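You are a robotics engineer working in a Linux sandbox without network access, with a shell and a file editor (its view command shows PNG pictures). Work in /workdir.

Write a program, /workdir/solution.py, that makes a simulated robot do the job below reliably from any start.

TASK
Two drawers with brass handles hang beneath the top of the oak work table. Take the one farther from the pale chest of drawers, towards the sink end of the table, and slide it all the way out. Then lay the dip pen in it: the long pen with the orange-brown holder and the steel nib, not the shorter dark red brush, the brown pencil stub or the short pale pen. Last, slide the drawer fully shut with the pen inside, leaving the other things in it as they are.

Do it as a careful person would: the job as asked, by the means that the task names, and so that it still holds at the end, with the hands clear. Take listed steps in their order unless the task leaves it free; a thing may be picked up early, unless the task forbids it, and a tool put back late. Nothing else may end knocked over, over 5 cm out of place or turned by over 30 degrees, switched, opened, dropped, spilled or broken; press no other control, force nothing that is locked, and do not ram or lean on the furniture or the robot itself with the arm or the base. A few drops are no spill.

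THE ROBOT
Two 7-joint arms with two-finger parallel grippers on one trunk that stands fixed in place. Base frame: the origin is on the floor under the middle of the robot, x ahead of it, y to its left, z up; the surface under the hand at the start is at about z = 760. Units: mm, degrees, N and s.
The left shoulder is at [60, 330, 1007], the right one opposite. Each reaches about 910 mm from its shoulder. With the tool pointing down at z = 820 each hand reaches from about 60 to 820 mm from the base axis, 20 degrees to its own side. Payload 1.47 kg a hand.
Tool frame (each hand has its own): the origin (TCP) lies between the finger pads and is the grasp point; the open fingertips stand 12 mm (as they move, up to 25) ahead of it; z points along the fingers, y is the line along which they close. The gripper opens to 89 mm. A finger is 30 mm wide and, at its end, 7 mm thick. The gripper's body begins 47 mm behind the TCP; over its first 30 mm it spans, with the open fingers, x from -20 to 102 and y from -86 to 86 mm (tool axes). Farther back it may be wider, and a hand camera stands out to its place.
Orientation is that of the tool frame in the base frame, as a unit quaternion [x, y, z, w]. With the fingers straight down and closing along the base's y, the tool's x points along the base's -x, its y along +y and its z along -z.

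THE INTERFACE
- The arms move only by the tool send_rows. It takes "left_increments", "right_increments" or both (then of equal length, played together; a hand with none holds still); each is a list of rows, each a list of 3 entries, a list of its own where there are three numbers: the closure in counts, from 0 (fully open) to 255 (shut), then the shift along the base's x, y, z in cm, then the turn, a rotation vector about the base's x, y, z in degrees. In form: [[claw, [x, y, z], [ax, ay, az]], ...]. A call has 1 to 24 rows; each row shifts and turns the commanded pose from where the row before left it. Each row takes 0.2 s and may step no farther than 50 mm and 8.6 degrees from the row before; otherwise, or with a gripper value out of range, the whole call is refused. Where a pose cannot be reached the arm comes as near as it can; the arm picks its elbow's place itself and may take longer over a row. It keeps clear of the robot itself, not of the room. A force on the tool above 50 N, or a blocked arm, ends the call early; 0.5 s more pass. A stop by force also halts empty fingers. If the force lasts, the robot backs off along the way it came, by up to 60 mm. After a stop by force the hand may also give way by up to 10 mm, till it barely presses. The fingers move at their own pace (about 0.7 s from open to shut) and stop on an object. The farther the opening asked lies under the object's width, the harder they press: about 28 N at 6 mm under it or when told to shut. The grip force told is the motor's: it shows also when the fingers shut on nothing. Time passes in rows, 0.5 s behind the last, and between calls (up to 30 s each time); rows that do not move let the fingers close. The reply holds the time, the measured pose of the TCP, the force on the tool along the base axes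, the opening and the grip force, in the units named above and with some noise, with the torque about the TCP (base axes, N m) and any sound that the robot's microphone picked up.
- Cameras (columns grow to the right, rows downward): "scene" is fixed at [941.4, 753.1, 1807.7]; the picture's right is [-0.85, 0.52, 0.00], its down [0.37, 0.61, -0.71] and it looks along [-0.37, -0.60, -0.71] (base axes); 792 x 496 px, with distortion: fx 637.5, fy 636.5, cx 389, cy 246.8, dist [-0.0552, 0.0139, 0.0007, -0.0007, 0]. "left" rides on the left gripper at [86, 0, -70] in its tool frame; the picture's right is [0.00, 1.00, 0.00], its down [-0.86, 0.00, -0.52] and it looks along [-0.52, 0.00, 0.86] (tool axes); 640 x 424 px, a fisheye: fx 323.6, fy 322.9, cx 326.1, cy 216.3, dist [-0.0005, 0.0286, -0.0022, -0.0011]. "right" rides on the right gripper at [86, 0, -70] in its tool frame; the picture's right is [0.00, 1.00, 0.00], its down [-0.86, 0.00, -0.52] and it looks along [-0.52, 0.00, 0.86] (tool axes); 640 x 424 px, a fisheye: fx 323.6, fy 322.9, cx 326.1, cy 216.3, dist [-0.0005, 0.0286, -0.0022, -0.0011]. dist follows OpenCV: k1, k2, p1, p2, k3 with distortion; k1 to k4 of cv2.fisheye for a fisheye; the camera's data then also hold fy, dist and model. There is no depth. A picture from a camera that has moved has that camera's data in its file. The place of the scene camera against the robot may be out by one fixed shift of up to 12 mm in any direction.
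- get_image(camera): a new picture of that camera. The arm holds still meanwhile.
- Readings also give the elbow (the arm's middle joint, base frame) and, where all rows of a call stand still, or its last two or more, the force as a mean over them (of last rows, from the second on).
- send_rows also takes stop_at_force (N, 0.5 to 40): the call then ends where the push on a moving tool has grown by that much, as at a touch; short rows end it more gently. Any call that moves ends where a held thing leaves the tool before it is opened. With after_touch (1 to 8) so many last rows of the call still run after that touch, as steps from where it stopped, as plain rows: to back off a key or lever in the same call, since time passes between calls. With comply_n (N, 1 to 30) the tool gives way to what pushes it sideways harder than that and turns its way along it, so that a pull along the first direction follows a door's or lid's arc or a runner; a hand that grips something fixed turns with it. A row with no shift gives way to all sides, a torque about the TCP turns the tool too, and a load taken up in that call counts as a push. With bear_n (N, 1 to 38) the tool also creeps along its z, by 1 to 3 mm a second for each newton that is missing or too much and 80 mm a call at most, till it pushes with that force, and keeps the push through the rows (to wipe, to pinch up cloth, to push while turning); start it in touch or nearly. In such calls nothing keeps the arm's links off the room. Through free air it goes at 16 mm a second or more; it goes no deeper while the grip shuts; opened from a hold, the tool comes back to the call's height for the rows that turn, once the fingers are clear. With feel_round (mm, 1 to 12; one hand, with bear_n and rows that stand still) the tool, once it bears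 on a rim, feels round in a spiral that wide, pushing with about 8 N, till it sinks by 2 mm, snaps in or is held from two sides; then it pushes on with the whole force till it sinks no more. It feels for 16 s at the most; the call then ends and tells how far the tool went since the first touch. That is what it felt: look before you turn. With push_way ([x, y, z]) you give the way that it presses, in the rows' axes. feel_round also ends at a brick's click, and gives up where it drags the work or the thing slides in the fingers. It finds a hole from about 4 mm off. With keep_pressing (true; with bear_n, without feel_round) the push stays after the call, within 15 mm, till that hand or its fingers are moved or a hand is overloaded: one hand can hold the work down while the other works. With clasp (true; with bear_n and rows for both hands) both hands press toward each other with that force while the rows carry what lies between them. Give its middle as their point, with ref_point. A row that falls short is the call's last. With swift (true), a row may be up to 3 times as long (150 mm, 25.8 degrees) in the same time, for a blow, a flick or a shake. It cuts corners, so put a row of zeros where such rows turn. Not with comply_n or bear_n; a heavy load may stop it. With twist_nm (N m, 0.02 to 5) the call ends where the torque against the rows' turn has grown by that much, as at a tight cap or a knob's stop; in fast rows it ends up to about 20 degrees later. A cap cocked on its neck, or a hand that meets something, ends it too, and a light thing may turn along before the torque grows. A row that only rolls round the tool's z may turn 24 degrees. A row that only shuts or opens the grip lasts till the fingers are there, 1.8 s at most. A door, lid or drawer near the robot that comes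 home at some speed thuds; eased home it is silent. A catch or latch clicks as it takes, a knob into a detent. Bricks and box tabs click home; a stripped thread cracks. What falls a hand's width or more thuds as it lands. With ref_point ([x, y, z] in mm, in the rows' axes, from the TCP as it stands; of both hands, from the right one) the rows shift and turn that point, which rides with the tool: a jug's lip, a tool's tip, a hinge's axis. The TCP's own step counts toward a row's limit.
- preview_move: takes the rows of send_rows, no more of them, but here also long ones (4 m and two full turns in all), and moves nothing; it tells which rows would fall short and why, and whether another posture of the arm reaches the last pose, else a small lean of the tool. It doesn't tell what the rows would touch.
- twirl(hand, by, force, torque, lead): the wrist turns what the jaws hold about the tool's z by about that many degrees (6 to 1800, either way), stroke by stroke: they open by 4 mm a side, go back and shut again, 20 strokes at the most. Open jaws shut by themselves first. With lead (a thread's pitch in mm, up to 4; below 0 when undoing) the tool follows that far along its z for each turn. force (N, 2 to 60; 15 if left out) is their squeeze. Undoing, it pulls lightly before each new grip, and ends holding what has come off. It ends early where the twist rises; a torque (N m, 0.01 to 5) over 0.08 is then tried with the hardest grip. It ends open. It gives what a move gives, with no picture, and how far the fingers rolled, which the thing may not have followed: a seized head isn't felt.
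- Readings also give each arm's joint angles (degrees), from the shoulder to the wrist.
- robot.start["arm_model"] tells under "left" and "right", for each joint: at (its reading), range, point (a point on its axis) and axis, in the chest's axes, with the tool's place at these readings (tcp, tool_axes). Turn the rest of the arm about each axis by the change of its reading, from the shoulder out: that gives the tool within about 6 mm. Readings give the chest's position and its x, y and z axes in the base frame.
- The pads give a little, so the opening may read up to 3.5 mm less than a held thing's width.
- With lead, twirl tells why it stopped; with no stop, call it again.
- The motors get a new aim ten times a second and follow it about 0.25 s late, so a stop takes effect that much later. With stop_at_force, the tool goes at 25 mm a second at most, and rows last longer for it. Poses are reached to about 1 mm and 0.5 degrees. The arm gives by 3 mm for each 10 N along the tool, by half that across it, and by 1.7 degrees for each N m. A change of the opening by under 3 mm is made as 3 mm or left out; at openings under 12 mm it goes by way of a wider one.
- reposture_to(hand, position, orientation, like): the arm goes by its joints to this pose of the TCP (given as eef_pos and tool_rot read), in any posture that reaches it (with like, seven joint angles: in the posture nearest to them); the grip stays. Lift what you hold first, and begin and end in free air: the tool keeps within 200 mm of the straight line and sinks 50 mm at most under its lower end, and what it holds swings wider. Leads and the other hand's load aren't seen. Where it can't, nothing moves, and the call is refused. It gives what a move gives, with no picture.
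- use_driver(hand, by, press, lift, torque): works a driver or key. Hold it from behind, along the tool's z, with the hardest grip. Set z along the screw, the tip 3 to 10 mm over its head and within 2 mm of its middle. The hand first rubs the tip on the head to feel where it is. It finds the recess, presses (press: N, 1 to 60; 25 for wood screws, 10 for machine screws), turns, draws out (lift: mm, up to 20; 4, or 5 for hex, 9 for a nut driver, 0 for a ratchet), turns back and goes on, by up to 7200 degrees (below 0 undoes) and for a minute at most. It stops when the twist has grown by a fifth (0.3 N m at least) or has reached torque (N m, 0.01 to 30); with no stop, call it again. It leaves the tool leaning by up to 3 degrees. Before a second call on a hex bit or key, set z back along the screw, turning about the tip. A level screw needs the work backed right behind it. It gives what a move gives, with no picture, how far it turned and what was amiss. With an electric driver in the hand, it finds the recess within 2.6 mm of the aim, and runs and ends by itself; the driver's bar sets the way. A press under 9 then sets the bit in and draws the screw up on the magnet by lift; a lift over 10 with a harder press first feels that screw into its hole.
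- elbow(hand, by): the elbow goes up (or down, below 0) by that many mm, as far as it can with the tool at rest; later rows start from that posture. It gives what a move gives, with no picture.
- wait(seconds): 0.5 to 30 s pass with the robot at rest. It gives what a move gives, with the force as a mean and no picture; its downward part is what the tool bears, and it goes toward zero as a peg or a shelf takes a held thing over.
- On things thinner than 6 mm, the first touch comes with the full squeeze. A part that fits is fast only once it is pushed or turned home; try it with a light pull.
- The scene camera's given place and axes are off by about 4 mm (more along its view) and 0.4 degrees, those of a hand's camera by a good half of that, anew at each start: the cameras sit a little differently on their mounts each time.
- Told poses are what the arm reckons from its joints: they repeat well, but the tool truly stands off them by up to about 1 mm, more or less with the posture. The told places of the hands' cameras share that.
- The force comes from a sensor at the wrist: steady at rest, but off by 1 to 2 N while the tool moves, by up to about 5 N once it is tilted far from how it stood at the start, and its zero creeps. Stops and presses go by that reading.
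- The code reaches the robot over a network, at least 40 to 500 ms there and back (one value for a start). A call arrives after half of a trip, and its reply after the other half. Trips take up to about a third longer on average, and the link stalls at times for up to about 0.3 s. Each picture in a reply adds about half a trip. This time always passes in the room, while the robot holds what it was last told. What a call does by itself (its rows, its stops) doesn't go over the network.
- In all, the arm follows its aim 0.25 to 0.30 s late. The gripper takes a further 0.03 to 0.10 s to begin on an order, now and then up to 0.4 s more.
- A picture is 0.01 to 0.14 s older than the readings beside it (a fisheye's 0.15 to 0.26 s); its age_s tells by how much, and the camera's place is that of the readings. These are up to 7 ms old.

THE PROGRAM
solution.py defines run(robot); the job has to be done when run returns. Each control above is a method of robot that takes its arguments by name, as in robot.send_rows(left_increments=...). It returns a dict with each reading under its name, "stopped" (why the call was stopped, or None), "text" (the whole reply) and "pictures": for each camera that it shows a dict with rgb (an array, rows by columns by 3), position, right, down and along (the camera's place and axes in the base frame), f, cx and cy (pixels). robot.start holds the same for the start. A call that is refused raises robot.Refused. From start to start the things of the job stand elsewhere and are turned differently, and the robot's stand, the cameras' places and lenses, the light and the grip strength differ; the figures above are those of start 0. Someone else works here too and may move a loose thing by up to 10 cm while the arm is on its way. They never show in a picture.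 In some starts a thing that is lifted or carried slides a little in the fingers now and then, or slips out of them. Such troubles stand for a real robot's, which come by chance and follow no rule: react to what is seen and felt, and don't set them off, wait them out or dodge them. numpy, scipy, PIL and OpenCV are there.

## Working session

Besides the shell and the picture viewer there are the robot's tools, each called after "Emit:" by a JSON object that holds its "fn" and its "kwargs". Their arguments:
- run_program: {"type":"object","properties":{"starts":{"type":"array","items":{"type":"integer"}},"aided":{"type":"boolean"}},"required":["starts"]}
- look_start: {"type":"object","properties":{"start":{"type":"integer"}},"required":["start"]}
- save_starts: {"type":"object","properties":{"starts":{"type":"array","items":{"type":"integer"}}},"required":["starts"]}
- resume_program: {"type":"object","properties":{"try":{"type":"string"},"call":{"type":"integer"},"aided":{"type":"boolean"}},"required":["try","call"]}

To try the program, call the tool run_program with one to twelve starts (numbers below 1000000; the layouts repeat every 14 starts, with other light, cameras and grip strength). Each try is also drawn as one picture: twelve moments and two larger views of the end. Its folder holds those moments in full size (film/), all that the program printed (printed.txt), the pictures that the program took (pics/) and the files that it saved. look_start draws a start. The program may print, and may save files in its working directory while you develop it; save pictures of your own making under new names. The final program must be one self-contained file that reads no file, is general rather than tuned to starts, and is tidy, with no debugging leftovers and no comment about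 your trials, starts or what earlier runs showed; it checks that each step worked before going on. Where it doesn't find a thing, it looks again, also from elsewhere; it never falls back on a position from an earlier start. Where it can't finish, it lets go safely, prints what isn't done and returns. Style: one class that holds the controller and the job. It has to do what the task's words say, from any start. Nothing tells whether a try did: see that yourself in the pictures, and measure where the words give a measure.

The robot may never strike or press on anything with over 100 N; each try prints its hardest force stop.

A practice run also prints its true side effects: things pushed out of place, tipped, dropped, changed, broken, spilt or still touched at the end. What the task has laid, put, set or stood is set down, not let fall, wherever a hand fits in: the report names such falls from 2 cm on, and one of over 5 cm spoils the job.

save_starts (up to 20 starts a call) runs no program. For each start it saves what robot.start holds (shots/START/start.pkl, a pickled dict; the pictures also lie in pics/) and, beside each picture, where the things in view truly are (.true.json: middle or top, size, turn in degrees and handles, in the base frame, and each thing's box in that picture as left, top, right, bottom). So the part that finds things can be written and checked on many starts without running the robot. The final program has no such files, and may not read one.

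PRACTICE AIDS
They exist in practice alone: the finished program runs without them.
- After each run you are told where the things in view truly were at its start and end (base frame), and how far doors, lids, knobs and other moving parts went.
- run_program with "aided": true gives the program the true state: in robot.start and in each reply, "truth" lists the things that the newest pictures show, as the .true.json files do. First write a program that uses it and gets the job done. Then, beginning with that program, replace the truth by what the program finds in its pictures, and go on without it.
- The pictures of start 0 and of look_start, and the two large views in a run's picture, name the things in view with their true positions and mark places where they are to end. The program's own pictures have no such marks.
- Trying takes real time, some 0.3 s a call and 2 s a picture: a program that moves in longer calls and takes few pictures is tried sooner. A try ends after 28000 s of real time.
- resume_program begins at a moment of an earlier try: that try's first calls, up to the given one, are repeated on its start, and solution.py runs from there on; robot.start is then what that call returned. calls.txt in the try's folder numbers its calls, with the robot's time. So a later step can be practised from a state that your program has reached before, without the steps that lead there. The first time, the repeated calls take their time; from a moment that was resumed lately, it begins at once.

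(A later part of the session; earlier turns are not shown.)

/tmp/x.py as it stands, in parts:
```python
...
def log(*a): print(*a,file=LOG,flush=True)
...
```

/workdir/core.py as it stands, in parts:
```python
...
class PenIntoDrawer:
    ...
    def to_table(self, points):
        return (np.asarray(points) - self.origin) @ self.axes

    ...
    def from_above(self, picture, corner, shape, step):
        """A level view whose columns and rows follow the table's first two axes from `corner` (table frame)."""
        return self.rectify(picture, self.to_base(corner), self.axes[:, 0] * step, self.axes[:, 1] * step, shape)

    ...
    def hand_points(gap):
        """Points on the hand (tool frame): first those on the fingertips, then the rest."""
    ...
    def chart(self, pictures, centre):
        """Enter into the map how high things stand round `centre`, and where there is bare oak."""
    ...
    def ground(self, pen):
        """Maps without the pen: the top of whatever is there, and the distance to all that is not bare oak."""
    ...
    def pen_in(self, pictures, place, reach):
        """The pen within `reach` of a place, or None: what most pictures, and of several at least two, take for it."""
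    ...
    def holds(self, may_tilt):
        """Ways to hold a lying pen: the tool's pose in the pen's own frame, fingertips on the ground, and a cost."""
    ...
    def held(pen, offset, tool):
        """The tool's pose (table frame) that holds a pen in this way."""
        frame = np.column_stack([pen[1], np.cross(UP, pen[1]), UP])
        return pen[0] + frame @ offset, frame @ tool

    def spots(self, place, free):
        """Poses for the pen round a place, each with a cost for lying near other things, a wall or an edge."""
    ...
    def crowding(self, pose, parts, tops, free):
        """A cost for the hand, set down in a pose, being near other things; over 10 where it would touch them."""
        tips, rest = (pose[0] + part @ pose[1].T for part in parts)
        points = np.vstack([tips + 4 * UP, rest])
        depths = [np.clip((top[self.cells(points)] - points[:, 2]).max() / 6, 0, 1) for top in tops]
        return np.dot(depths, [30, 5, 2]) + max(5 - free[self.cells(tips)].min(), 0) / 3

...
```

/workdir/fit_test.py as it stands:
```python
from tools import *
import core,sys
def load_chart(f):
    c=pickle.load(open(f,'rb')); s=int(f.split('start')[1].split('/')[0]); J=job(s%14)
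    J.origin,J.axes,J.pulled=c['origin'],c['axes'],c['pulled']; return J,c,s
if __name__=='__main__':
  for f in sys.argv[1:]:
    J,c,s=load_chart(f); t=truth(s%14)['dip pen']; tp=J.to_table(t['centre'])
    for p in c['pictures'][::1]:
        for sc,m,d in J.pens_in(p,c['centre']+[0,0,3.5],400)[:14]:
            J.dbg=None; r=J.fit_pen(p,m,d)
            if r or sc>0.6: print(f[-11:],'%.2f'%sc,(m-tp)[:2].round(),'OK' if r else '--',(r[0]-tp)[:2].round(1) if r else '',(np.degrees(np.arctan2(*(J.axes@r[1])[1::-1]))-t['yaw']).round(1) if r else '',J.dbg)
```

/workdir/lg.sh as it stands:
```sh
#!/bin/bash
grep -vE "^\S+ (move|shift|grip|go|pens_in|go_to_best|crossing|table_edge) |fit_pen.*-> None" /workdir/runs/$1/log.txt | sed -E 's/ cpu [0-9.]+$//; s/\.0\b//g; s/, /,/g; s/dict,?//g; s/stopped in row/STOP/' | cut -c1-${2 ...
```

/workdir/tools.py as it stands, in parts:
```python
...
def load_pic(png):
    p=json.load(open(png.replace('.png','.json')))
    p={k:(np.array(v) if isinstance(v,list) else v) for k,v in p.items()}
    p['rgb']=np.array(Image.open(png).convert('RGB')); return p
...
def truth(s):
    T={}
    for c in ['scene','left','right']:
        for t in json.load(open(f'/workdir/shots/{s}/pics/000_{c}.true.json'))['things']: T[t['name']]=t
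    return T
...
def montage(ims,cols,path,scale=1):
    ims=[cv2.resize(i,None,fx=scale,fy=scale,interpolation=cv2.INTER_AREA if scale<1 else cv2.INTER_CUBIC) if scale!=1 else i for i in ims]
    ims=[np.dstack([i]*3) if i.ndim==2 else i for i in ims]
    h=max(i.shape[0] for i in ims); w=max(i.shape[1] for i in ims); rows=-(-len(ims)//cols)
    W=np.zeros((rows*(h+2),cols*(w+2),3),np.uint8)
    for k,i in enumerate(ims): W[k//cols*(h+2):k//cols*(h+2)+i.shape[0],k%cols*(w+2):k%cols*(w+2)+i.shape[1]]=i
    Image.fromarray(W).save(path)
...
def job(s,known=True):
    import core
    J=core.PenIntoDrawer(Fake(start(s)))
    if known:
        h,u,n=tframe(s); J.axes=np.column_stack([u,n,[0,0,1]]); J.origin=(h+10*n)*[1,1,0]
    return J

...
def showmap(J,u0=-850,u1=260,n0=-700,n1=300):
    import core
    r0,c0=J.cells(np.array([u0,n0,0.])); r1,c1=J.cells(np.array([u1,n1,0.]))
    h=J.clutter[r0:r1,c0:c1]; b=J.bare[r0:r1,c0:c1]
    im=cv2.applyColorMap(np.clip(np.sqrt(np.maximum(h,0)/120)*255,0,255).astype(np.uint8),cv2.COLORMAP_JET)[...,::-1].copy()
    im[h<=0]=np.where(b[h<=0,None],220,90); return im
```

View /workdir/runs/019_start100/film.png

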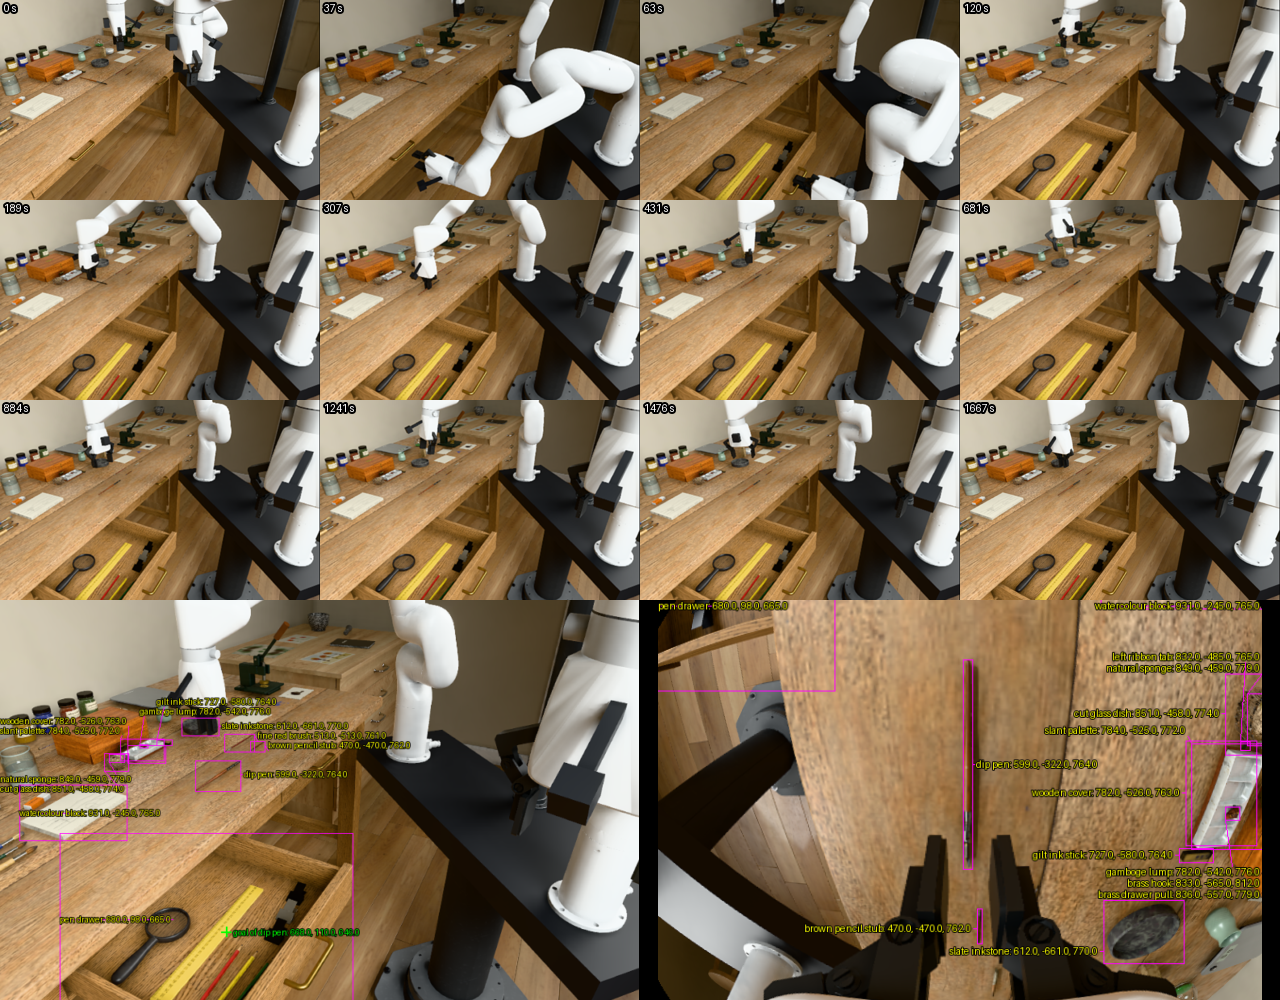

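```bash
cd /workdir; cat > replay.py <<'E'
from tools import *
import core,sys,re
from scipy.spatial.transform import Rotation as Rot
def frame(run):
    for l in open(f'/workdir/runs/{run}/log.txt'):
        if ' work_drawer ' in l:
            m=re.search(r'ORIGIN (\[.*?\]) \[(.*?)\] \[.*?\] ([\d.]+)',l); o=np.array(eval(m[1])); n=np.array([float(x) for x in m[2].split()]); n/=np.linalg.norm(n)
            return o,np.column_stack([[n[1],-n[0],0],n,[0,0,1]]),float(m[3])
def groups(run):
    calls=[l.split() for l in open(f'/workdir/runs/{run}/calls.txt')]
    files=sorted(f for f in glob.glob(f'/workdir/runs/{run}/pics/*.png') if '/000_' not in f)
    idx=[i for i,c in enumerate(calls) if c[3]=='get_image']; assert len(idx)==len(files),(len(idx),len(files))
    G=[]
    for i,f in zip(idx,files):
        if G and i-G[-1][-1][0]<=3: G[-1].append((i,f,calls[i][1]))
        else: G.append([(i,f,calls[i][1])])
    return G
if __name__=='__main__':
    run,ref=sys.argv[1:3]; s=int(run.split('start')[1]); J=job(s%14); J.origin,J.axes,J.pulled=frame(ref)
    for k,g in enumerate(groups(run)):
        p=load_pic(g[0][1]); z=p['along']*.8555+p['down']*.5178; y=p['right']; R=np.column_stack([np.cross(y,z),y,z])
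        print(k,len(g),'call',g[0][0]+1,'t',g[0][2],g[0][1][-14:],'eye',J.to_table(p['position']).round(),'z',(z@J.axes).round(2),'x',(R[:,0]@J.axes).round(2))
E
python3 replay.py 019_start100 020_start100; ./lg.sh 020_start100 220 | grep -v fit_pen
```

```text
0 2 call 3 t 2.6 s/003_left.png eye [-181.  433. 1107.] z [ 0.63 -0.63 -0.46] x [-0.33  0.33 -0.89]
1 2 call 15 t 20.6 s/018_left.png eye [ 26. 327. 906.] z [ 0.   -0.99  0.11] x [-0.   -0.11 -0.99]
2 2 call 26 t 34.7 s/031_left.png eye [ 85. 128. 707.] z [-0.89 -0.46 -0.02] x [ 0.46 -0.89 -0.03]
3 2 call 43 t 69.1 s/054_left.png eye [ 86. 455. 710.] z [-0.89 -0.46 -0.02] x [ 0.46 -0.89 -0.03]
4 4 call 52 t 79.7 s/064_left.png eye [  0.  64. 987.] z [-0.    0.77 -0.64] x [-0.   -0.64 -0.77]
5 4 call 67 t 113.0 /082_right.png eye [-459. -364. 1050.] z [ 0.    0.77 -0.64] x [-0.01 -0.64 -0.77]
6 4 call 80 t 151.0 /097_right.png eye [-358. -214. 1050.] z [ 0.    0.77 -0.64] x [-0.   -0.64 -0.77]
7 1 call 95 t 182.7 /114_right.png eye [-381. -372.  970.] z [ 0.    0.89 -0.46] x [ 0.   -0.46 -0.89]
8 4 call 114 t 217.9 /136_right.png eye [-317.  -92. 1049.] z [-0.39 -0.67 -0.63] x [ 0.32  0.55 -0.77]
9 4 call 127 t 257.9 /151_right.png eye [-304. -181. 1050.] z [-0.67  0.38 -0.64] x [ 0.55 -0.32 -0.77]
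10 1 call 142 t 295.1 /167_right.png eye [-262. -150.  970.] z [-0.89 -0.   -0.47] x [ 0.47 -0.   -0.89]
11 4 call 163 t 331.3 /190_right.png eye [-405. -181. 1050.] z [ 0.67  0.38 -0.64] x [-0.55 -0.32 -0.77]
12 4 call 178 t 374.3 /206_right.png eye [-429.  -28. 1050.] z [ 0.45 -0.78 -0.43] x [-0.21  0.37 -0.9 ]
13 1 call 193 t 411.4 /222_right.png eye [-283. -151.  970.] z [-0.89  0.01 -0.46] x [ 0.46 -0.01 -0.89]
14 4 call 206 t 435.4 /236_right.png eye [-370. -217. 1050.] z [ 0.    0.77 -0.64] x [-0.   -0.64 -0.77]
15 4 call 219 t 475.4 /250_right.png eye [-302. -181. 1050.] z [-0.67  0.38 -0.64] x [ 0.55 -0.32 -0.77]
16 1 call 236 t 521.5 /268_right.png eye [-498. -188.  970.] z [ 0.88  0.   -0.47] x [-0.47 -0.01 -0.88]
17 4 call 242 t 530.5 /274_right.png eye [-412. -253. 1050.] z [-0.    0.77 -0.64] x [ 0.   -0.64 -0.77]
18 4 call 255 t 570.6 /288_right.png eye [-415. -181. 1050.] z [ 0.67  0.38 -0.64] x [-0.55 -0.32 -0.77]
19 1 call 270 t 612.5 /304_right.png eye [-480. -189.  970.] z [ 0.89 -0.01 -0.47] x [-0.47  0.   -0.89]
20 4 call 291 t 651.3 /326_right.png eye [-275. -116. 1050.] z [-0.67 -0.38 -0.64] x [ 0.55  0.32 -0.77]
21 4 call 304 t 683.6 /340_right.png eye [-359.  -84. 1050.] z [-0.   -0.77 -0.64] x [ 0.    0.64 -0.77]
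22 1 call 319 t 713.6 /355_right.png eye [-246. -149.  969.] z [-0.89 -0.01 -0.46] x [ 0.46  0.01 -0.89]
23 4 call 338 t 747.4 /375_right.png eye [-331. -214. 1050.] z [-0.    0.77 -0.64] x [ 0.   -0.64 -0.77]
24 4 call 351 t 781.7 /389_right.png eye [-479.  -79. 1050.] z [ 0.78 -0.45 -0.44] x [-0.38  0.22 -0.9 ]
25 1 call 366 t 814.0 /404_right.png eye [-417. -150.  970.] z [ 0.88 -0.01 -0.47] x [-0.47  0.01 -0.88]
26 4 call 385 t 845.5 /424_right.png eye [-387. -181. 1050.] z [ 0.67  0.38 -0.64] x [-0.55 -0.32 -0.77]
27 4 call 398 t 887.3 /438_right.png eye [-303. -181. 1051.] z [-0.67  0.39 -0.64] x [ 0.55 -0.32 -0.77]
28 1 call 413 t 930.3 /453_right.png eye [-248. -151.  971.] z [-0.88  0.02 -0.47] x [ 0.47 -0.01 -0.88]
29 4 call 432 t 964.5 /473_right.png eye [-331. -214. 1050.] z [ 0.    0.77 -0.64] x [ 0.   -0.64 -0.77]
30 4 call 447 t 1008.2 /489_right.png eye [-302. -116. 1050.] z [-0.67 -0.38 -0.64] x [ 0.55  0.32 -0.77]
31 1 call 462 t 1039.0 /504_right.png eye [-244. -151.  971.] z [-0.88  0.   -0.47] x [ 0.47 -0.01 -0.88]
32 4 call 481 t 1080.1 /524_right.png eye [-332.  -83. 1050.] z [-0.   -0.77 -0.64] x [ 0.    0.64 -0.77]
33 4 call 496 t 1125.9 /540_right.png eye [-480.  -79. 1050.] z [ 0.78 -0.45 -0.43] x [-0.37  0.21 -0.9 ]
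34 1 call 511 t 1168.6 /555_right.png eye [-416. -149.  970.] z [ 0.88 -0.   -0.47] x [-0.47  0.   -0.88]
35 4 call 530 t 1207.4 /575_right.png eye [-386. -181. 1050.] z [ 0.67  0.38 -0.64] x [-0.55 -0.32 -0.77]
36 4 call 543 t 1242.0 /589_right.png eye [-302. -181. 1050.] z [-0.67  0.38 -0.64] x [ 0.55 -0.32 -0.77]
37 1 call 558 t 1283.6 /604_right.png eye [-247. -152.  970.] z [-0.89  0.02 -0.46] x [ 0.46 -0.01 -0.89]
38 4 call 577 t 1316.6 /624_right.png eye [-275. -116. 1050.] z [-0.67 -0.38 -0.64] x [ 0.55  0.32 -0.77]
39 4 call 590 t 1357.7 /637_right.png eye [-360.  -84. 1050.] z [ 0.   -0.77 -0.64] x [-0.    0.64 -0.77]
40 1 call 605 t 1401.9 /653_right.png eye [-245. -148.  970.] z [-0.89 -0.01 -0.46] x [ 0.46  0.01 -0.89]
41 4 call 626 t 1440.4 /674_right.png eye [-451.  -79. 1050.] z [ 0.78 -0.45 -0.43] x [-0.37  0.22 -0.9 ]
42 4 call 639 t 1478.1 /688_right.png eye [-359. -214. 1050.] z [-0.    0.77 -0.64] x [-0.   -0.64 -0.77]
43 1 call 654 t 1520.8 /703_right.png eye [-415. -149.  970.] z [ 0.88 -0.02 -0.47] x [-0.47  0.01 -0.88]
44 4 call 675 t 1558.0 /725_right.png eye [-274. -181. 1050.] z [-0.67  0.39 -0.64] x [ 0.55 -0.32 -0.77]
45 4 call 688 t 1598.3 /738_right.png eye [-302. -116. 1050.] z [-0.67 -0.39 -0.64] x [ 0.55  0.32 -0.77]
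46 1 call 703 t 1640.9 /754_right.png eye [-246. -148.  970.] z [-0.89 -0.01 -0.46] x [ 0.46  0.   -0.89]
5.1 find_table ()  -> None ORIGIN [349.8,-348.7,-0] [-0.7082  0.706   0.    ] [356.8,-355.7,681] 0 
37.7 find_handle ()  -> None ORIGIN [743.3,36.4,0] [-0.7082  0.706   0.    ] [750.3,29.4,681] 0 
51.8 measure_bar (left,[0,-10,681],arr)  -> [-0.5,-10.5,684.5] [0.1,65.4,663.5] [-0.3,0.2,0.5] 46 [4,71,7,93,139,71,-84] 
60.5 take_bar (left,arr,[0,-10,684.5])  -> True [-0.6,-5.5,681.1] [-1.2,0.8,-1.7] 9.6 [9,75,8,78,142,61,-80] 
79.1 slide (left,320,8)  -> True [-0.1,314.3,680.9] [-4.7,0.3,0.3] 9.6 [-14,60,-5,128,118,96,-95] STOP 20 (left hand): the force on the tool changed
86.4 measure_bar (left,[0,309.8,684.5],arr)  -> [0.8,310.4,684.2] [0,385.3,667] [-0.2,0.1,0.5] 46.4 [-19,63,-11,130,109,101,-98] 
88.7 work_drawer (320)  -> left ORIGIN [743.3,35.7,0] [-0.7082  0.706   0.    ] [750.3,28.7,684.5] 320.3515288564187 
104.8 chart ((),[0,133.2,646])  -> None 
142.3 chart ((),[-458.3,-300,760])  -> None 
142.3 find_pen (None)  -> ([-380,-278,763.5],[-0,-1,0]) 
176.4 plan_transfer (([-380,-278,763.5],[-0,-1,0]),(0,133.2),())  -> (right,([45,-0,21.5],[0,0,-1],[1,0,0]),([-60,136.2,649.5],[-1,0.09,0]),820) 
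180.5 confirm_pen   -> None [-380.3,-323.2,900.2] [-0.1,0.4,-0.2] 46 [22,58,-64,66,50,82,11] 
196.2 chart ((),[-380.5,-322.8,760])  -> None 
196.2 find_pen ([-380.5,-322.8,910])  -> ([-379.4,-278.3,763.5],[0,-1,0]) 
232.7 plan_transfer (([-379.4,-278.3,763.5],[0,-1,0]),(0,133.2),(([45,-0,21.5],arr)))  -> (right,([-10,-0,21.5],[0,0,-1],[-1,0,0]),([-60,136.2,649.5],[-1,0.09,0]),820) 
237.5 confirm_pen   -> ([-377.5,-279.7,763.5],[-0.01,-1,0]) [-379.9,-268.5,899.7] [-0.3,-0.2,-0.3] 46.4 [-29,34,27,86,-16,65,-134] 
248.3 set_down (right,[667.9,-422,785])  -> 0.2 [-377,-269.9,785.2] [-0.4,-0.1,0.2] 21.6 [-27,43,24,90,-21,52,-131] STOP 19 (right hand): the force on the tool change
249.3 pick_up   -> True [-377.1,-269.8,785.1] [-0.4,0.2,-0.2] 7.6 [-27,43,24,90,-21,52,-131] 
270.5 set_down (right,[612.1,95.8,671])  -> 0.3 [-51.1,134.9,671.3] [0,0,0.5] 7.6 [32,72,10,54,-11,55,2] STOP 19 (right hand): the force on the tool change
270.5 carry   -> True [-51.1,134.9,671.3] [0,0,0.5] 7.6 [32,72,10,54,-11,55,2] STOP 19 (right hand): the force on the tool change
278.4 lies_in_drawer (right,([-60,136.2,649.5],[-1,0.09,0]))  -> True [-50.6,134.9,910.5] [-0.2,-0.2,0] 88.8 [33,55,11,45,-9,81,1] 
296.5 measure_bar (left,[0,310.4,684.5],arr)  -> [1.2,311,684.2] [-0.2,385.5,667.1] [0,0.1,0.6] 46 [-54,64,17,129,92,73,-102] 
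304.5 take_bar (left,arr,[0,310.4,684.2])  -> True [-0.2,314.9,681.1] [-0.3,0,-4.3] 9.6 [-48,64,23,127,102,69,-102] 
322 slide (left,-320.4,8)  -> True [-0.9,-5.9,680.8] [-0.4,1.8,0.3] 9.6 [-10,84,36,75,123,47,-92] STOP 14 (left hand): the force on the tool changed
329.2 measure_bar (left,[0,-10.5,684.2],arr)  -> [-1.5,-10.9,684.1] [0.1,64.4,667.2] [-0.1,0.1,0.5] 46.4 [-19,79,34,90,122,54,-98] 
331.4 work_drawer (0)  -> left ORIGIN [743.7,37.1,0] [-0.7082  0.706   0.    ] [750.7,30,684.2] 0 
```

```bash
cd /workdir; cat > rp1.py <<'E'
from replay import *
run,ref='019_start100','020_start100'
J=job(100%14); J.origin,J.axes,J.pulled=frame(ref); G=groups(run)
P=[pic(J,f) for _,f,_ in G[4]]
J.chart(P,np.array([0,133.,646]))
a=showmap(J,-260,260,-60,300)
J2,c,s=__import__('fit_test').load_chart('runs/020_start100/chart1.pkl'); J2.clutter=c['clutter'].astype(np.float32); J2.bare=c['bare']
b=showmap(J2,-260,260,-60,300)
montage([P[0]['rgb'],c['pictures'][0]['rgb'],cv2.resize(a,None,fx=2.4,fy=2.4,interpolation=0),cv2.resize(b,None,fx=2.4,fy=2.4,interpolation=0)],2,'pics/a.png')
pen=(np.array([-350,-150,763.5]),np.array([1.,0,0]))
top,free=J.ground(pen); tops=[core.ndimage.maximum_filter(top,s) for s in (3,6,10)]
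for sp,c in J.spots((0,133),free)[::2]:
    print(sp[0],sp[1].round(2),round(c,1),[round(J.crowding(J.held(sp,*h),J.hand_points(22),tops,free),1) for h,_ in J.holds(False)])
print(J.clutter.max())
E
python3 rp1.py
```

```text
[  0.  130.  649.5] [1. 0. 0.] 2.3 [np.float64(38.7), np.float64(38.7), np.float64(38.7), np.float64(38.7), np.float64(38.7), np.float64(38.7), np.float64(38.7), np.float64(38.7)]
[-40.  136.  649.5] [-1.    0.09  0.  ] 2.8 [np.float64(31.8), np.float64(31.8), np.float64(1.7), np.float64(1.7), np.float64(1.7), np.float64(1.7), np.float64(32.8), np.float64(32.8)]
[ 40.  133.  649.5] [1. 0. 0.] 3.9 [np.float64(38.7), np.float64(38.7), np.float64(38.7), np.float64(38.7), np.float64(38.7), np.float64(38.7), np.float64(38.7), np.float64(38.7)]
[ 20.   67.  649.5] [1. 0. 0.] 4.9 [np.float64(38.7), np.float64(38.7), np.float64(38.7), np.float64(38.7), np.float64(38.7), np.float64(38.7), np.float64(38.7), np.float64(38.7)]
[-20.   67.  649.5] [1. 0. 0.] 5.2 [np.float64(38.7), np.float64(38.7), np.float64(38.7), np.float64(38.7), np.float64(38.7), np.float64(38.7), np.float64(38.7), np.float64(38.7)]
[ 60.   67.  649.5] [1. 0. 0.] 5.5 [np.float64(38.7), np.float64(38.7), np.float64(38.7), np.float64(38.7), np.float64(38.7), np.float64(38.7), np.float64(38.7), np.float64(38.7)]
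90.0
```

View /workdir/pics/a.png

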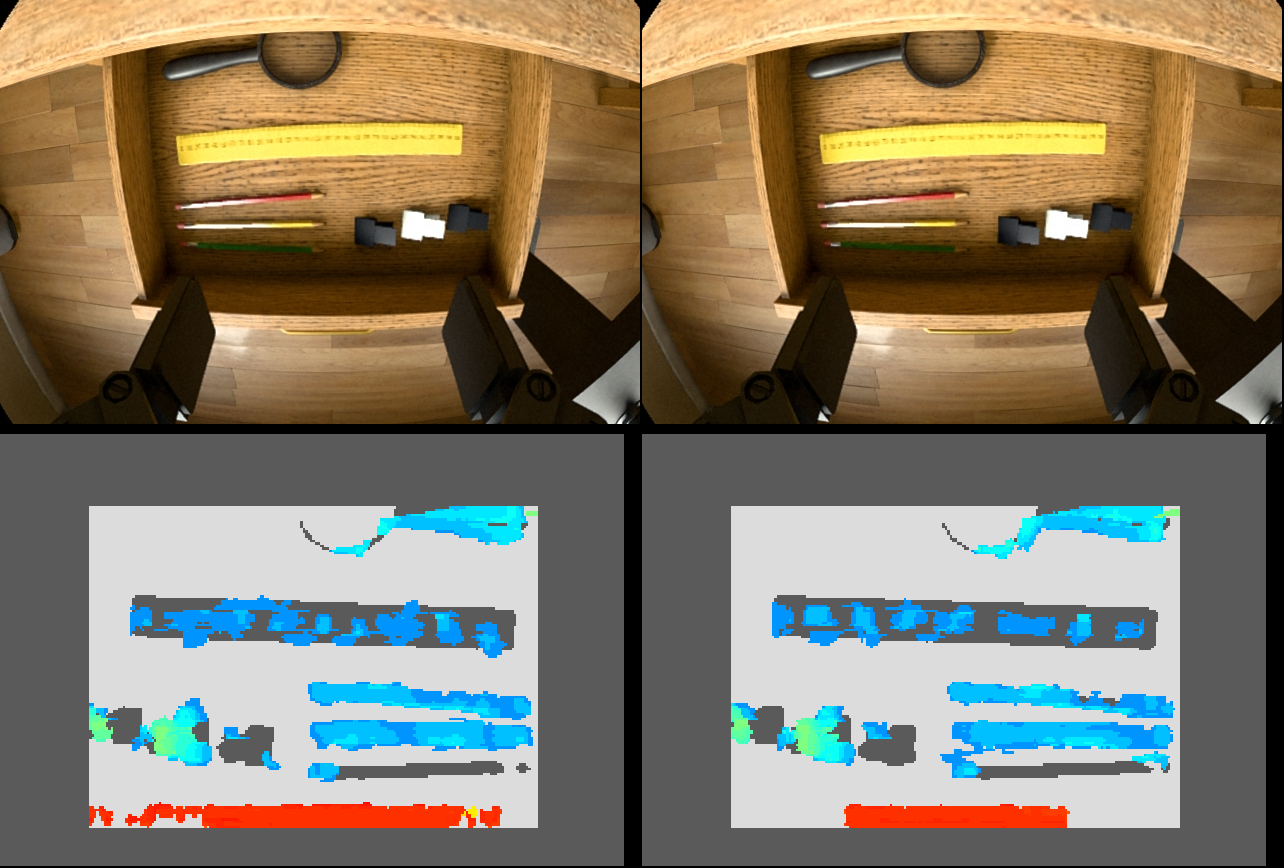

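```bash
cd /workdir; python3 replay.py 019_start102 020_start102 | head -24; cat runs/019_start102/printed.txt;  ./lg.sh 020_start102 220 | grep -v fit_pen | sed -n 7,18p
```

```text
0 2 call 3 t 2.8 s/003_left.png eye [ -58.  356. 1067.] z [ 0.63 -0.63 -0.46] x [-0.33  0.33 -0.89]
1 2 call 15 t 20.7 s/018_left.png eye [ 28. 336. 906.] z [ 0.   -0.99  0.11] x [-0.   -0.11 -0.99]
2 2 call 26 t 35.3 s/031_left.png eye [ 86. 129. 725.] z [-0.89 -0.46 -0.08] x [ 0.46 -0.87 -0.14]
3 2 call 43 t 68.6 s/054_left.png eye [ 87. 454. 725.] z [-0.89 -0.46 -0.07] x [ 0.46 -0.88 -0.14]
4 4 call 52 t 80.9 s/064_left.png eye [-34.  74. 987.] z [ 0.38  0.67 -0.64] x [-0.32 -0.55 -0.77]
5 4 call 67 t 114.9 /082_right.png eye [-455. -363. 1050.] z [ 0.    0.77 -0.64] x [ 0.   -0.64 -0.77]
6 4 call 80 t 155.4 /097_right.png eye [-455. -461. 1050.] z [-0.    0.59 -0.81] x [ 0.   -0.81 -0.59]
7 1 call 95 t 195.8 /114_right.png eye [-491. -500.  971.] z [ 0.08  0.88 -0.47] x [-0.04 -0.46 -0.89]
8 4 call 108 t 219.8 /129_right.png eye [-484. -481. 1050.] z [-0.    0.77 -0.64] x [ 0.   -0.64 -0.77]
9 4 call 121 t 259.7 /143_right.png eye [-356. -213. 1050.] z [-0.    0.77 -0.64] x [ 0.   -0.64 -0.77]
10 1 call 138 t 292.4 /161_right.png eye [-481. -281.  990.] z [-0.18 -0.76 -0.63] x [-0.06  0.65 -0.76]
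11 4 call 153 t 320.3 /178_right.png eye [-500. -349. 1050.] z [ 0.    0.59 -0.81] x [ 0.   -0.81 -0.59]
12 4 call 168 t 361.1 /194_right.png eye [-355.  -83. 1050.] z [-0.   -0.77 -0.64] x [ 0.    0.64 -0.77]
13 4 call 181 t 387.2 /208_right.png eye [-462. -431. 1050.] z [-0.67  0.39 -0.64] x [ 0.55 -0.32 -0.77]
14 4 call 194 t 417.6 /222_right.png eye [-299. -181. 1050.] z [-0.67  0.39 -0.63] x [ 0.55 -0.32 -0.77]
15 4 call 207 t 445.0 /236_right.png eye [-399. -190. 1050.] z [-0.5  -0.85 -0.17] x [ 0.08  0.15 -0.99]
16 4 call 220 t 485.9 /250_right.png eye [-299. -115. 1050.] z [-0.67 -0.39 -0.63] x [ 0.55  0.32 -0.77]
17 4 call 235 t 531.3 /266_right.png eye [-726. -280. 1050.] z [ 0.85 -0.5  -0.17] x [-0.14  0.08 -0.99]
18 4 call 248 t 572.1 /280_right.png eye [-422. -149. 1050.] z [ 0.77  0.   -0.64] x [-0.64 -0.   -0.77]
19 4 call 261 t 598.6 /293_right.png eye [-514. -465. 1050.] z [ 0.    0.77 -0.64] x [ 0.   -0.64 -0.77]
20 4 call 274 t 629.7 /307_right.png eye [-355. -213. 1050.] z [-0.    0.77 -0.64] x [-0.   -0.64 -0.77]
21 4 call 287 t 657.3 /321_right.png eye [-463. -430. 1050.] z [-0.67  0.38 -0.64] x [ 0.55 -0.32 -0.77]
22 4 call 300 t 688.4 /335_right.png eye [-300. -115. 1050.] z [-0.66 -0.39 -0.64] x [ 0.55  0.32 -0.77]
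23 1 call 315 t 721.7 /351_right.png eye [-485. -284.  990.] z [-0.21 -0.75 -0.63] x [-0.03  0.65 -0.76]
The pen is not between the fingers; looking for it again.
The pen is not between the fingers; looking for it again.
The pen is not between the fingers; looking for it again.
The pen is not seen from close by; looking for it again.
Not done: laying the pen in it, shutting the drawer (no hand gets the pen into the drawer).
88.3 work_drawer (320)  -> left ORIGIN [747.2,28,0] [-0.7074  0.7069  0.    ] [754.3,21,681.7] 320.6550615423723 
102.4 chart ((),[0,133.3,646])  -> None 
142.2 chart ((),[-456.1,-300,760])  -> None 
181.4 chart ((),[-456.1,-470,760])  -> None 
181.4 find_pen (None)  -> ([-488.2,-460.6,763.5],[0.09,1,0]) 
214.1 plan_transfer (([-488.2,-460.6,763.5],[0.09,1,0]),(0,133.3),())  -> (right,([45,-0,21.5],[0,0,-1],[-1,0,0]),([-20,142.3,649.5],[-1,-0,-0]),820) 
217.4 confirm_pen   -> ([-488.5,-462.1,763.5],[0.07,1,0]) [-483.9,-415.1,899.9] [0.1,-0.2,0.1] 45.6 [-22,55,-4,46,3,80,26] 
228.2 set_down (right,[699.4,-610.1,785])  -> -0.8 [-484.7,-417.5,784.2] [-0.1,-0.1,1] 21.6 [-22,60,-4,55,4,65,24] STOP 21 (right hand): the force on the tool change
229.2 pick_up   -> True [-484.6,-417.4,784.1] [0.1,0.1,0] 6.5 [-22,60,-4,55,4,65,24] 
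252.1 set_down (right,[600.6,82.7,671])  -> -1 [-64.8,142.7,670] [0.4,0,0.7] 6.5 [29,68,15,63,-18,51,0] STOP 20 (right hand): the force on the tool change
252.1 carry   -> True [-64.8,142.7,670] [0.4,0,0.7] 6.5 [29,68,15,63,-18,51,0] STOP 20 (right hand): the force on the tool change
259.8 lies_in_drawer (right,([-20,142.3,649.5],[-1,-0,-0]))  -> True [-65,143,909.8] [0,0.2,0] 88.8 [28,48,17,57,-13,76,-2] 
```

View /workdir/runs/019_start102/film.png

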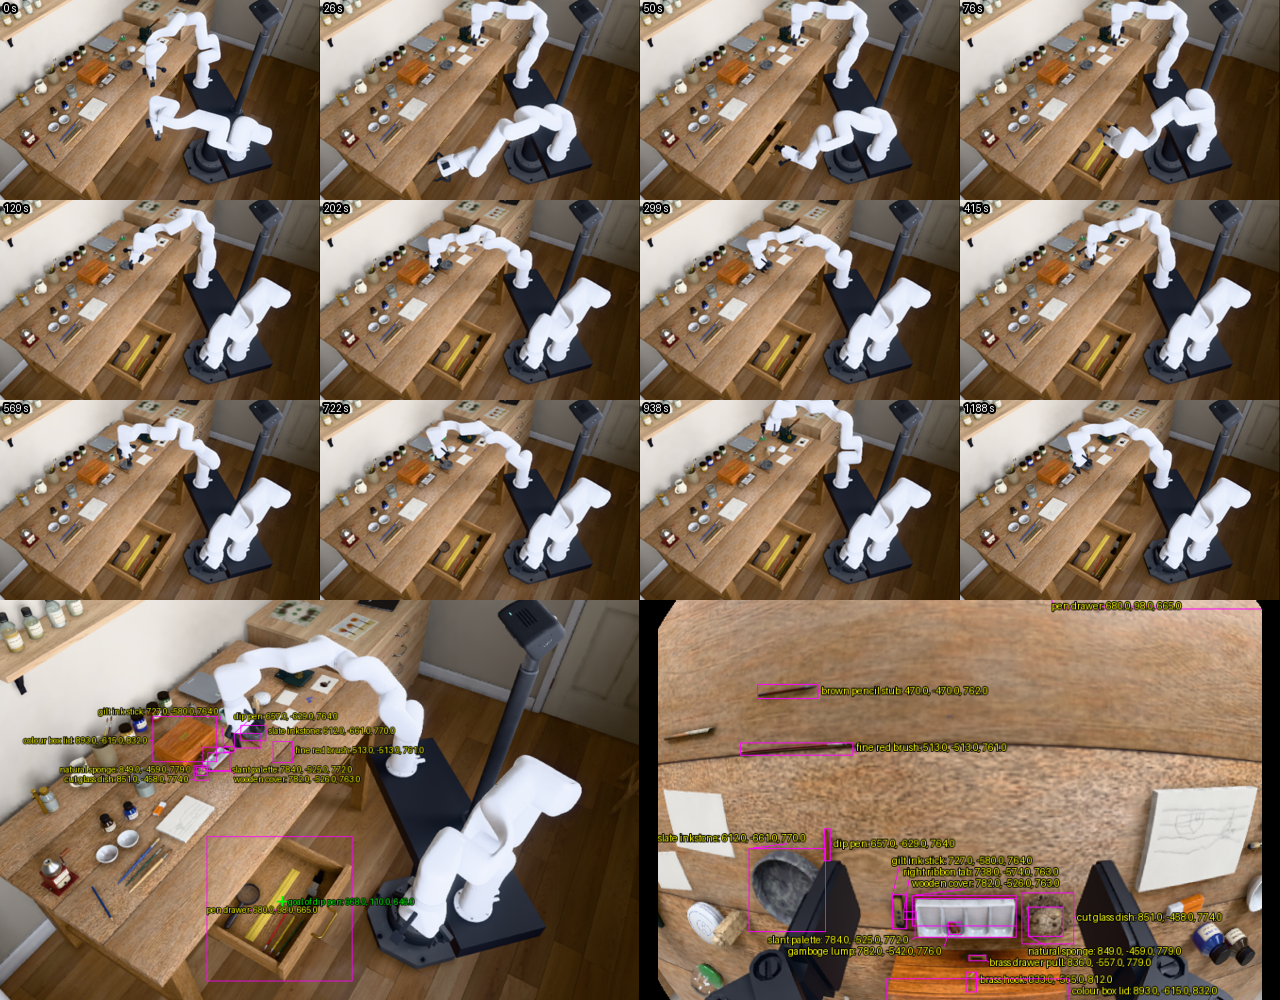

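```bash
cd /workdir; cat > rp2.py <<'E'
from replay import *
run,ref='019_start102','020_start102'
J=job(102%14); J.origin,J.axes,J.pulled=frame(ref); G=groups(run)
for k,c in ((4,[0,133,646.]),(5,[-456,-300,760.]),(6,[-456,-470,760.]),(8,[-484,-417,760.])):
    P=[pic(J,f) for _,f,_ in G[k]]
    J.chart(P,np.array(c))
pen=J.pen_in(P,[-484,-417],400); print(pen, J.to_table([657,-629,764]), J.to_table([612,-661,770]))
pickle.dump((J.clutter,J.bare,pen,J.origin,J.axes),open('s102.pkl','wb'))
a=showmap(J,-700,-300,-600,-250)
top,free=J.ground(pen); tops=[core.ndimage.maximum_filter(top,s) for s in (3,6,10)]
col,_=J.from_above(P[0],np.array([-700,-600,760.]),(350,400),1.)
col2,_=J.from_above(P[3],np.array([-700,-600,760.]),(350,400),1.)
montage([P[0]['rgb'],load_pic(G[10][0][1])['rgb'],cv2.resize(a,None,fx=3,fy=3,interpolation=0),cv2.resize(col2.astype(np.uint8),None,fx=1.5,fy=1.5)],2,'pics/a.png')
sh=J.to_table(J.arms['right']['point'][1])
for h,c in J.holds(False):
    g=J.held(pen,*h); print(h[0],h[1][:,0],round(J.crowding(g,J.hand_points(22),tops,free),1),round(np.linalg.norm(g[0]-245*g[1][:,2]-sh)-715))
E
python3 rp2.py; sed -n 138,153p runs/019_start102/calls.txt
```

```text
(array([-509.49593316, -398.23323035,  763.5       ]), array([0.0976524 , 0.99522058, 0.        ])) [-528.49184522 -400.60130996  764.        ] [-582.93581416 -391.38967356  770.        ]
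[-10.   -0.   21.5] [-1.  0.  0.] 38.7 -34
[-10.   -0.   21.5] [1. 0. 0.] 38.7 -34
[10.  -0.  21.5] [-1.  0.  0.] 38.7 -52
[10.  -0.  21.5] [1. 0. 0.] 38.7 -52
[28.  -0.  21.5] [-1.  0.  0.] 38.7 -68
[28.  -0.  21.5] [1. 0. 0.] 38.7 -68
[45.  -0.  21.5] [-1.  0.  0.] 37.3 -83
[45.  -0.  21.5] [1. 0. 0.] 37.3 -83
138 292.4 s get_image
139 293.7 s send_rows
140 294.6 s send_rows
141 298.8 s send_rows
142 303.5 s send_rows
143 304.7 s send_rows
144 305.8 s send_rows
145 307.6 s send_rows
146 309.2 s send_rows
147 313.1 s reposture_to
148 314.9 s reposture_to
149 316.5 s reposture_to
150 318.1 s reposture_to
151 319.5 s send_rows
152 320.2 s send_rows
153 320.3 s get_image
```

View /workdir/pics/a.png

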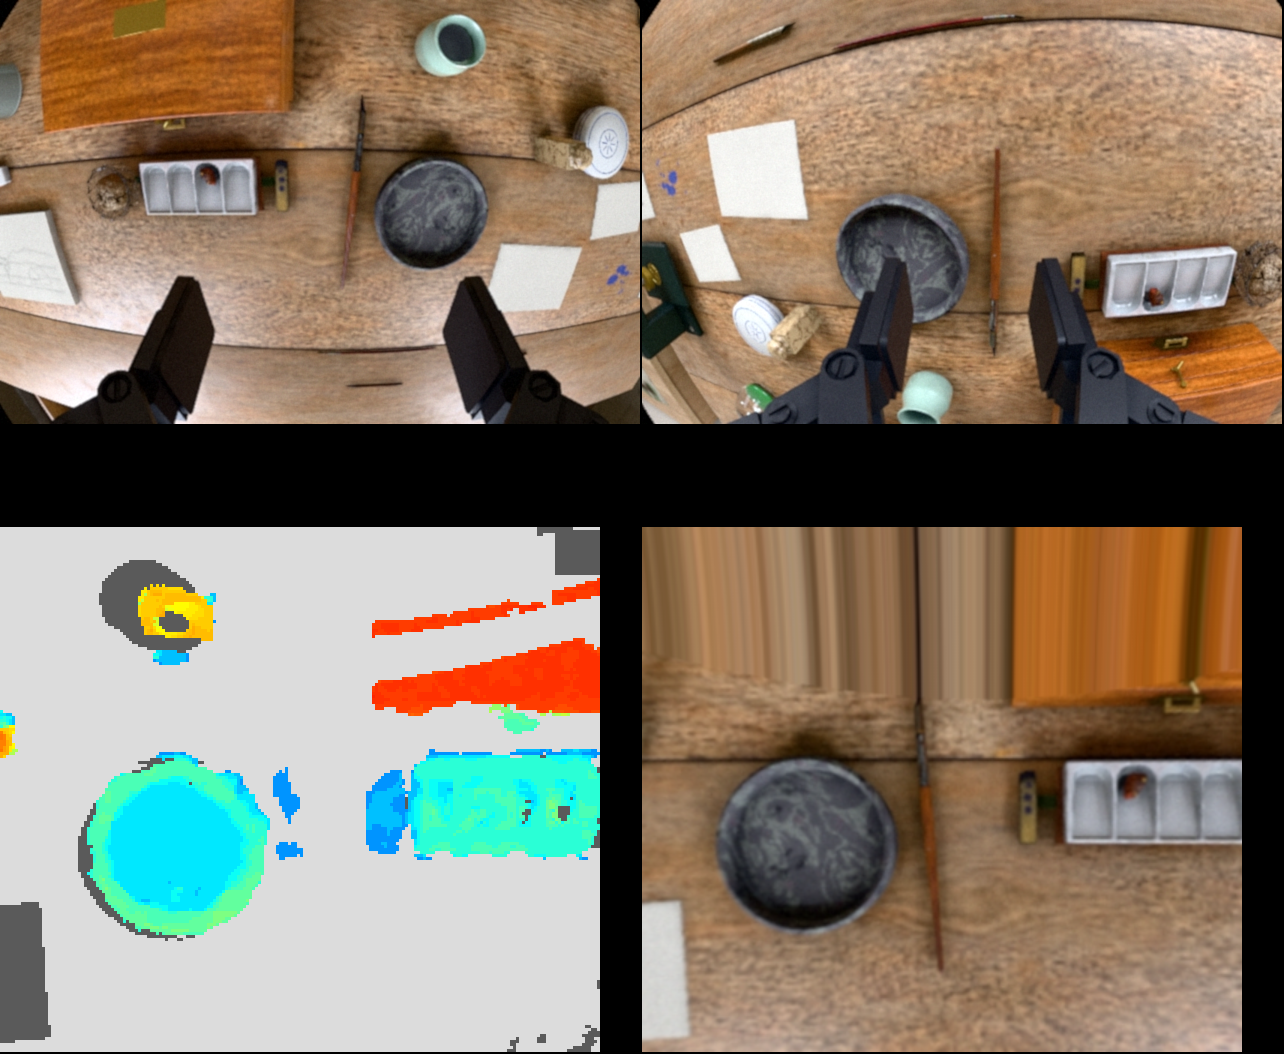

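```bash
cd /workdir; cat plan_stat.py maps.py; cat extra.json | head -c 600; ls runs/*/chart*.pkl | wc -l; nproc; python3 -c "
from tools import *
for s in range(14):
    J=job(s); t=truth(s)['dip pen']; print(s,J.to_table(t['centre']).round(),round(t['yaw']-np.degrees(np.arctan2(J.axes[1,0],J.axes[0,0]))),J.to_table(J.arms['right']['point'][1]).round())
J=job(4)
for k,t in truth(4).items():
    c=J.to_table(t['centre'])
    if -900<c[0]<0 and c[2]>750: print(k,c.round(),t.get('size'),t.get('yaw'))
"
```

```text
from plan_test import *
from scipy import ndimage
from multiprocessing import Pool
cv2.setNumThreads(1)
def case(a):
    s,k=a; J=job(s); pen=true_map(J,s); J.go=lambda h,q:True; J.park=lambda h:None
    rng=np.random.default_rng(100*s+k); free=ndimage.distance_transform_edt(J.bare)*2
    for _ in range(200 if k else 0):
        t=rng.uniform(0,360); q=(pen[0]+J.turn(core.UP,t)[:,0]*rng.uniform(50,100),J.turn(core.UP,rng.uniform(-15,15))@pen[1])
        if free[J.cells(J.pen_points(q))].min()>6: pen=q; break
    return J,pen
def work(a):
    J,pen=case(a)
    g=J.go_to_best; keep={}
    def gg(ch): keep['n']=len(ch); keep['c']=g(ch); return keep['c']
    J.go_to_best=gg; r=J.plan_transfer(pen,(0,135),[]); t=''
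    if not r: r=J.plan_transfer(pen,(J.to_table([130,0,0])[0]+100,-150),[]); t='T%s'%(r and r[2][1][:2,2].round(1))
    return '%s%s'%(a[1] and ' ' or '\n%d: '%a[0], '%s%s%d@%d/%.0f'%(t,r[0][0],r[2][0][0],r[3][0][0],keep['c'][2]) if r else 'NO%s(%d)'%(pen[0][:2].round().astype(int),keep['n']))
if __name__=='__main__':
    with Pool(2) as P: print(''.join(P.map(work,[(s,k) for s in range(14) for k in range(7)],1)))
from fit_test import *
ims=[]
for f in sys.argv[1:]:
    J,c,s=load_chart(f); J.clutter=c['clutter'].astype(np.float32); J.bare=c['bare']; ims.append(showmap(J))
montage(ims,3,'/tmp/a.png')
{"010_start11":[[-240,-237]],"010_start12":[[-329,-208]]}
175
2
0 [-496. -277.  764.] -161 [-741.  225. 1007.]
1 [-397. -301.  764.] 7 [-741.  224. 1007.]
2 [-376. -279.  764.] -90 [-741.  225. 1007.]
3 [-368. -323.  764.] -217 [-542.  325. 1007.]
4 [-490. -473.  764.] 85 [-741.  225. 1007.]
5 [-359. -344.  764.] -181 [-641.  225. 1007.]
6 [-359. -327.  764.] -25 [-741.  276. 1007.]
7 [-409. -352.  764.] -171 [-591.  276. 1007.]
8 [-316. -270.  764.] -101 [-490.  171. 1007.]
9 [-365. -238.  764.] 94 [-741.  225. 1007.]
10 [-240. -267.  764.] -128 [-741.  225. 1007.]
11 [-261. -275.  764.] -38 [-691.  275. 1007.]
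12 [-314. -273.  764.] 17 [-691.  225. 1007.]
13 [-558. -301.  764.] -5 [-691.  225. 1007.]
dip pen [-490. -473.  764.] [191.0, 8.0, 7.0] 130.0
brown pencil stub [-550. -164.  762.] [74.0, 4.0, 4.0] -135.0
fine red brush [-550. -225.  761.] [147.0, 3.0, 3.0] -135.0
quill pen [-709. -195.  763.] [110.0, 7.0, 6.0] -135.0
slant palette [-367. -425.  772.] [113.0, 51.0, 13.0] -135.0
gilt ink stick [-446. -424.  764.] [11.0, 48.0, 7.0] -135.0
wooden cover [-369. -424.  763.] [118.0, 51.0, 6.0] -135.0
gamboge lump [-380. -436.  776.] [14.0, 16.0, 10.0] -135.0
slate inkstone [-585. -400.  770.] [110.0, 109.0, 20.0] -135.0
natural sponge [-274. -424.  779.] None None
```

```bash
cd /workdir; cp -r src src_bak_019; cat plan_test.py; python3 - <<'E'
import re
p='src/60_transfer.py'; s=open(p).read()
p2='src/50_pen.py'; t=open(p2).read()
print('holds' in t, 'def holds' in s)
E
ls -d runs/0{14,15,16,17,20}*; for d in runs/0{10,14,15,16,20}*; do echo $d $(ls $d/chart*.pkl 2>/dev/null| wc -l); done
```

```text
from tools import *
import core, time, sys
def true_map(J,s):
    T=truth(s); J.pulled=320.; J.bare[:]=True
    r,c=np.indices(core.MAP_SHAPE)*2.; P=J.to_base(np.dstack([c-1300,r-850,0*r]))
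    for k,t in T.items():
        if 'size' not in t or k=='dip pen' or 'foot_top_z' not in t or t['foot_top_z'][0]<750 or t['foot_top_z'][0]>800 or max(t['size'])>600: continue
        a=np.radians(t['yaw']); d=np.array([np.cos(a),np.sin(a),0]); e=np.cross([0,0,1],d); Q=P-t['centre']
        m=(abs(Q@d)<t['size'][0]/2)&(abs(Q@e)<t['size'][1]/2)&(r<850)
        J.clutter[m]=np.maximum(J.clutter[m],t['foot_top_z'][1]-760); J.bare[m]=False
    u,n=c-1300,r-850
    J.bare[(n>0)&((n<45)|((n>75)&(n<115)&(u>-147)&(u<165))|((u>0)&(n>150))|((u<-35)&(n>170)&(n<210)))]=False
    t=T['dip pen']; a=np.radians(t['yaw']); return J.to_table(t['centre'])*[1,1,0]+[0,0,763.5], np.array([np.cos(a),np.sin(a),0])@J.axes
if __name__=='__main__':
  for s in range(14):
    J=job(s); pen=true_map(J,s); J.go=lambda h,q:True; J.park=lambda h:None
    g=J.go_to_best; keep={}
    def gg(ch): keep['n']=len(ch); keep['c']=g(ch); return keep['c']
    J.go_to_best=gg; t=time.process_time()
    try:
        h,path,hold,spot=J.plan_transfer(pen,[])
        print(s,pen[0][:2].round(),pen[1][:2].round(1),keep['n'],h,'cost %.1f'%keep['c'][2],'s',hold[0].round(),hold[1][:,2].round(2),'spot',spot[0][:2],spot[1][:2].round(1),'z %.0f'%path[4][0][2],'cpu %.0f'%(time.process_time()-t))
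    except RuntimeError as e: print(s,keep,e)
False True
runs/014_start9
runs/015_start19
runs/016_start17
runs/016_start18
runs/017_start10
runs/017_start12
runs/017_start7
runs/020_start100
runs/020_start102
runs/010_start10 4
runs/010_start11 4
runs/010_start12 4
runs/010_start13 3
runs/010_start6 3
runs/010_start9 6
runs/014_start9 0
runs/015_start19 0
runs/016_start17 5
runs/016_start18 5
runs/020_start100 3
runs/020_start102 3
```

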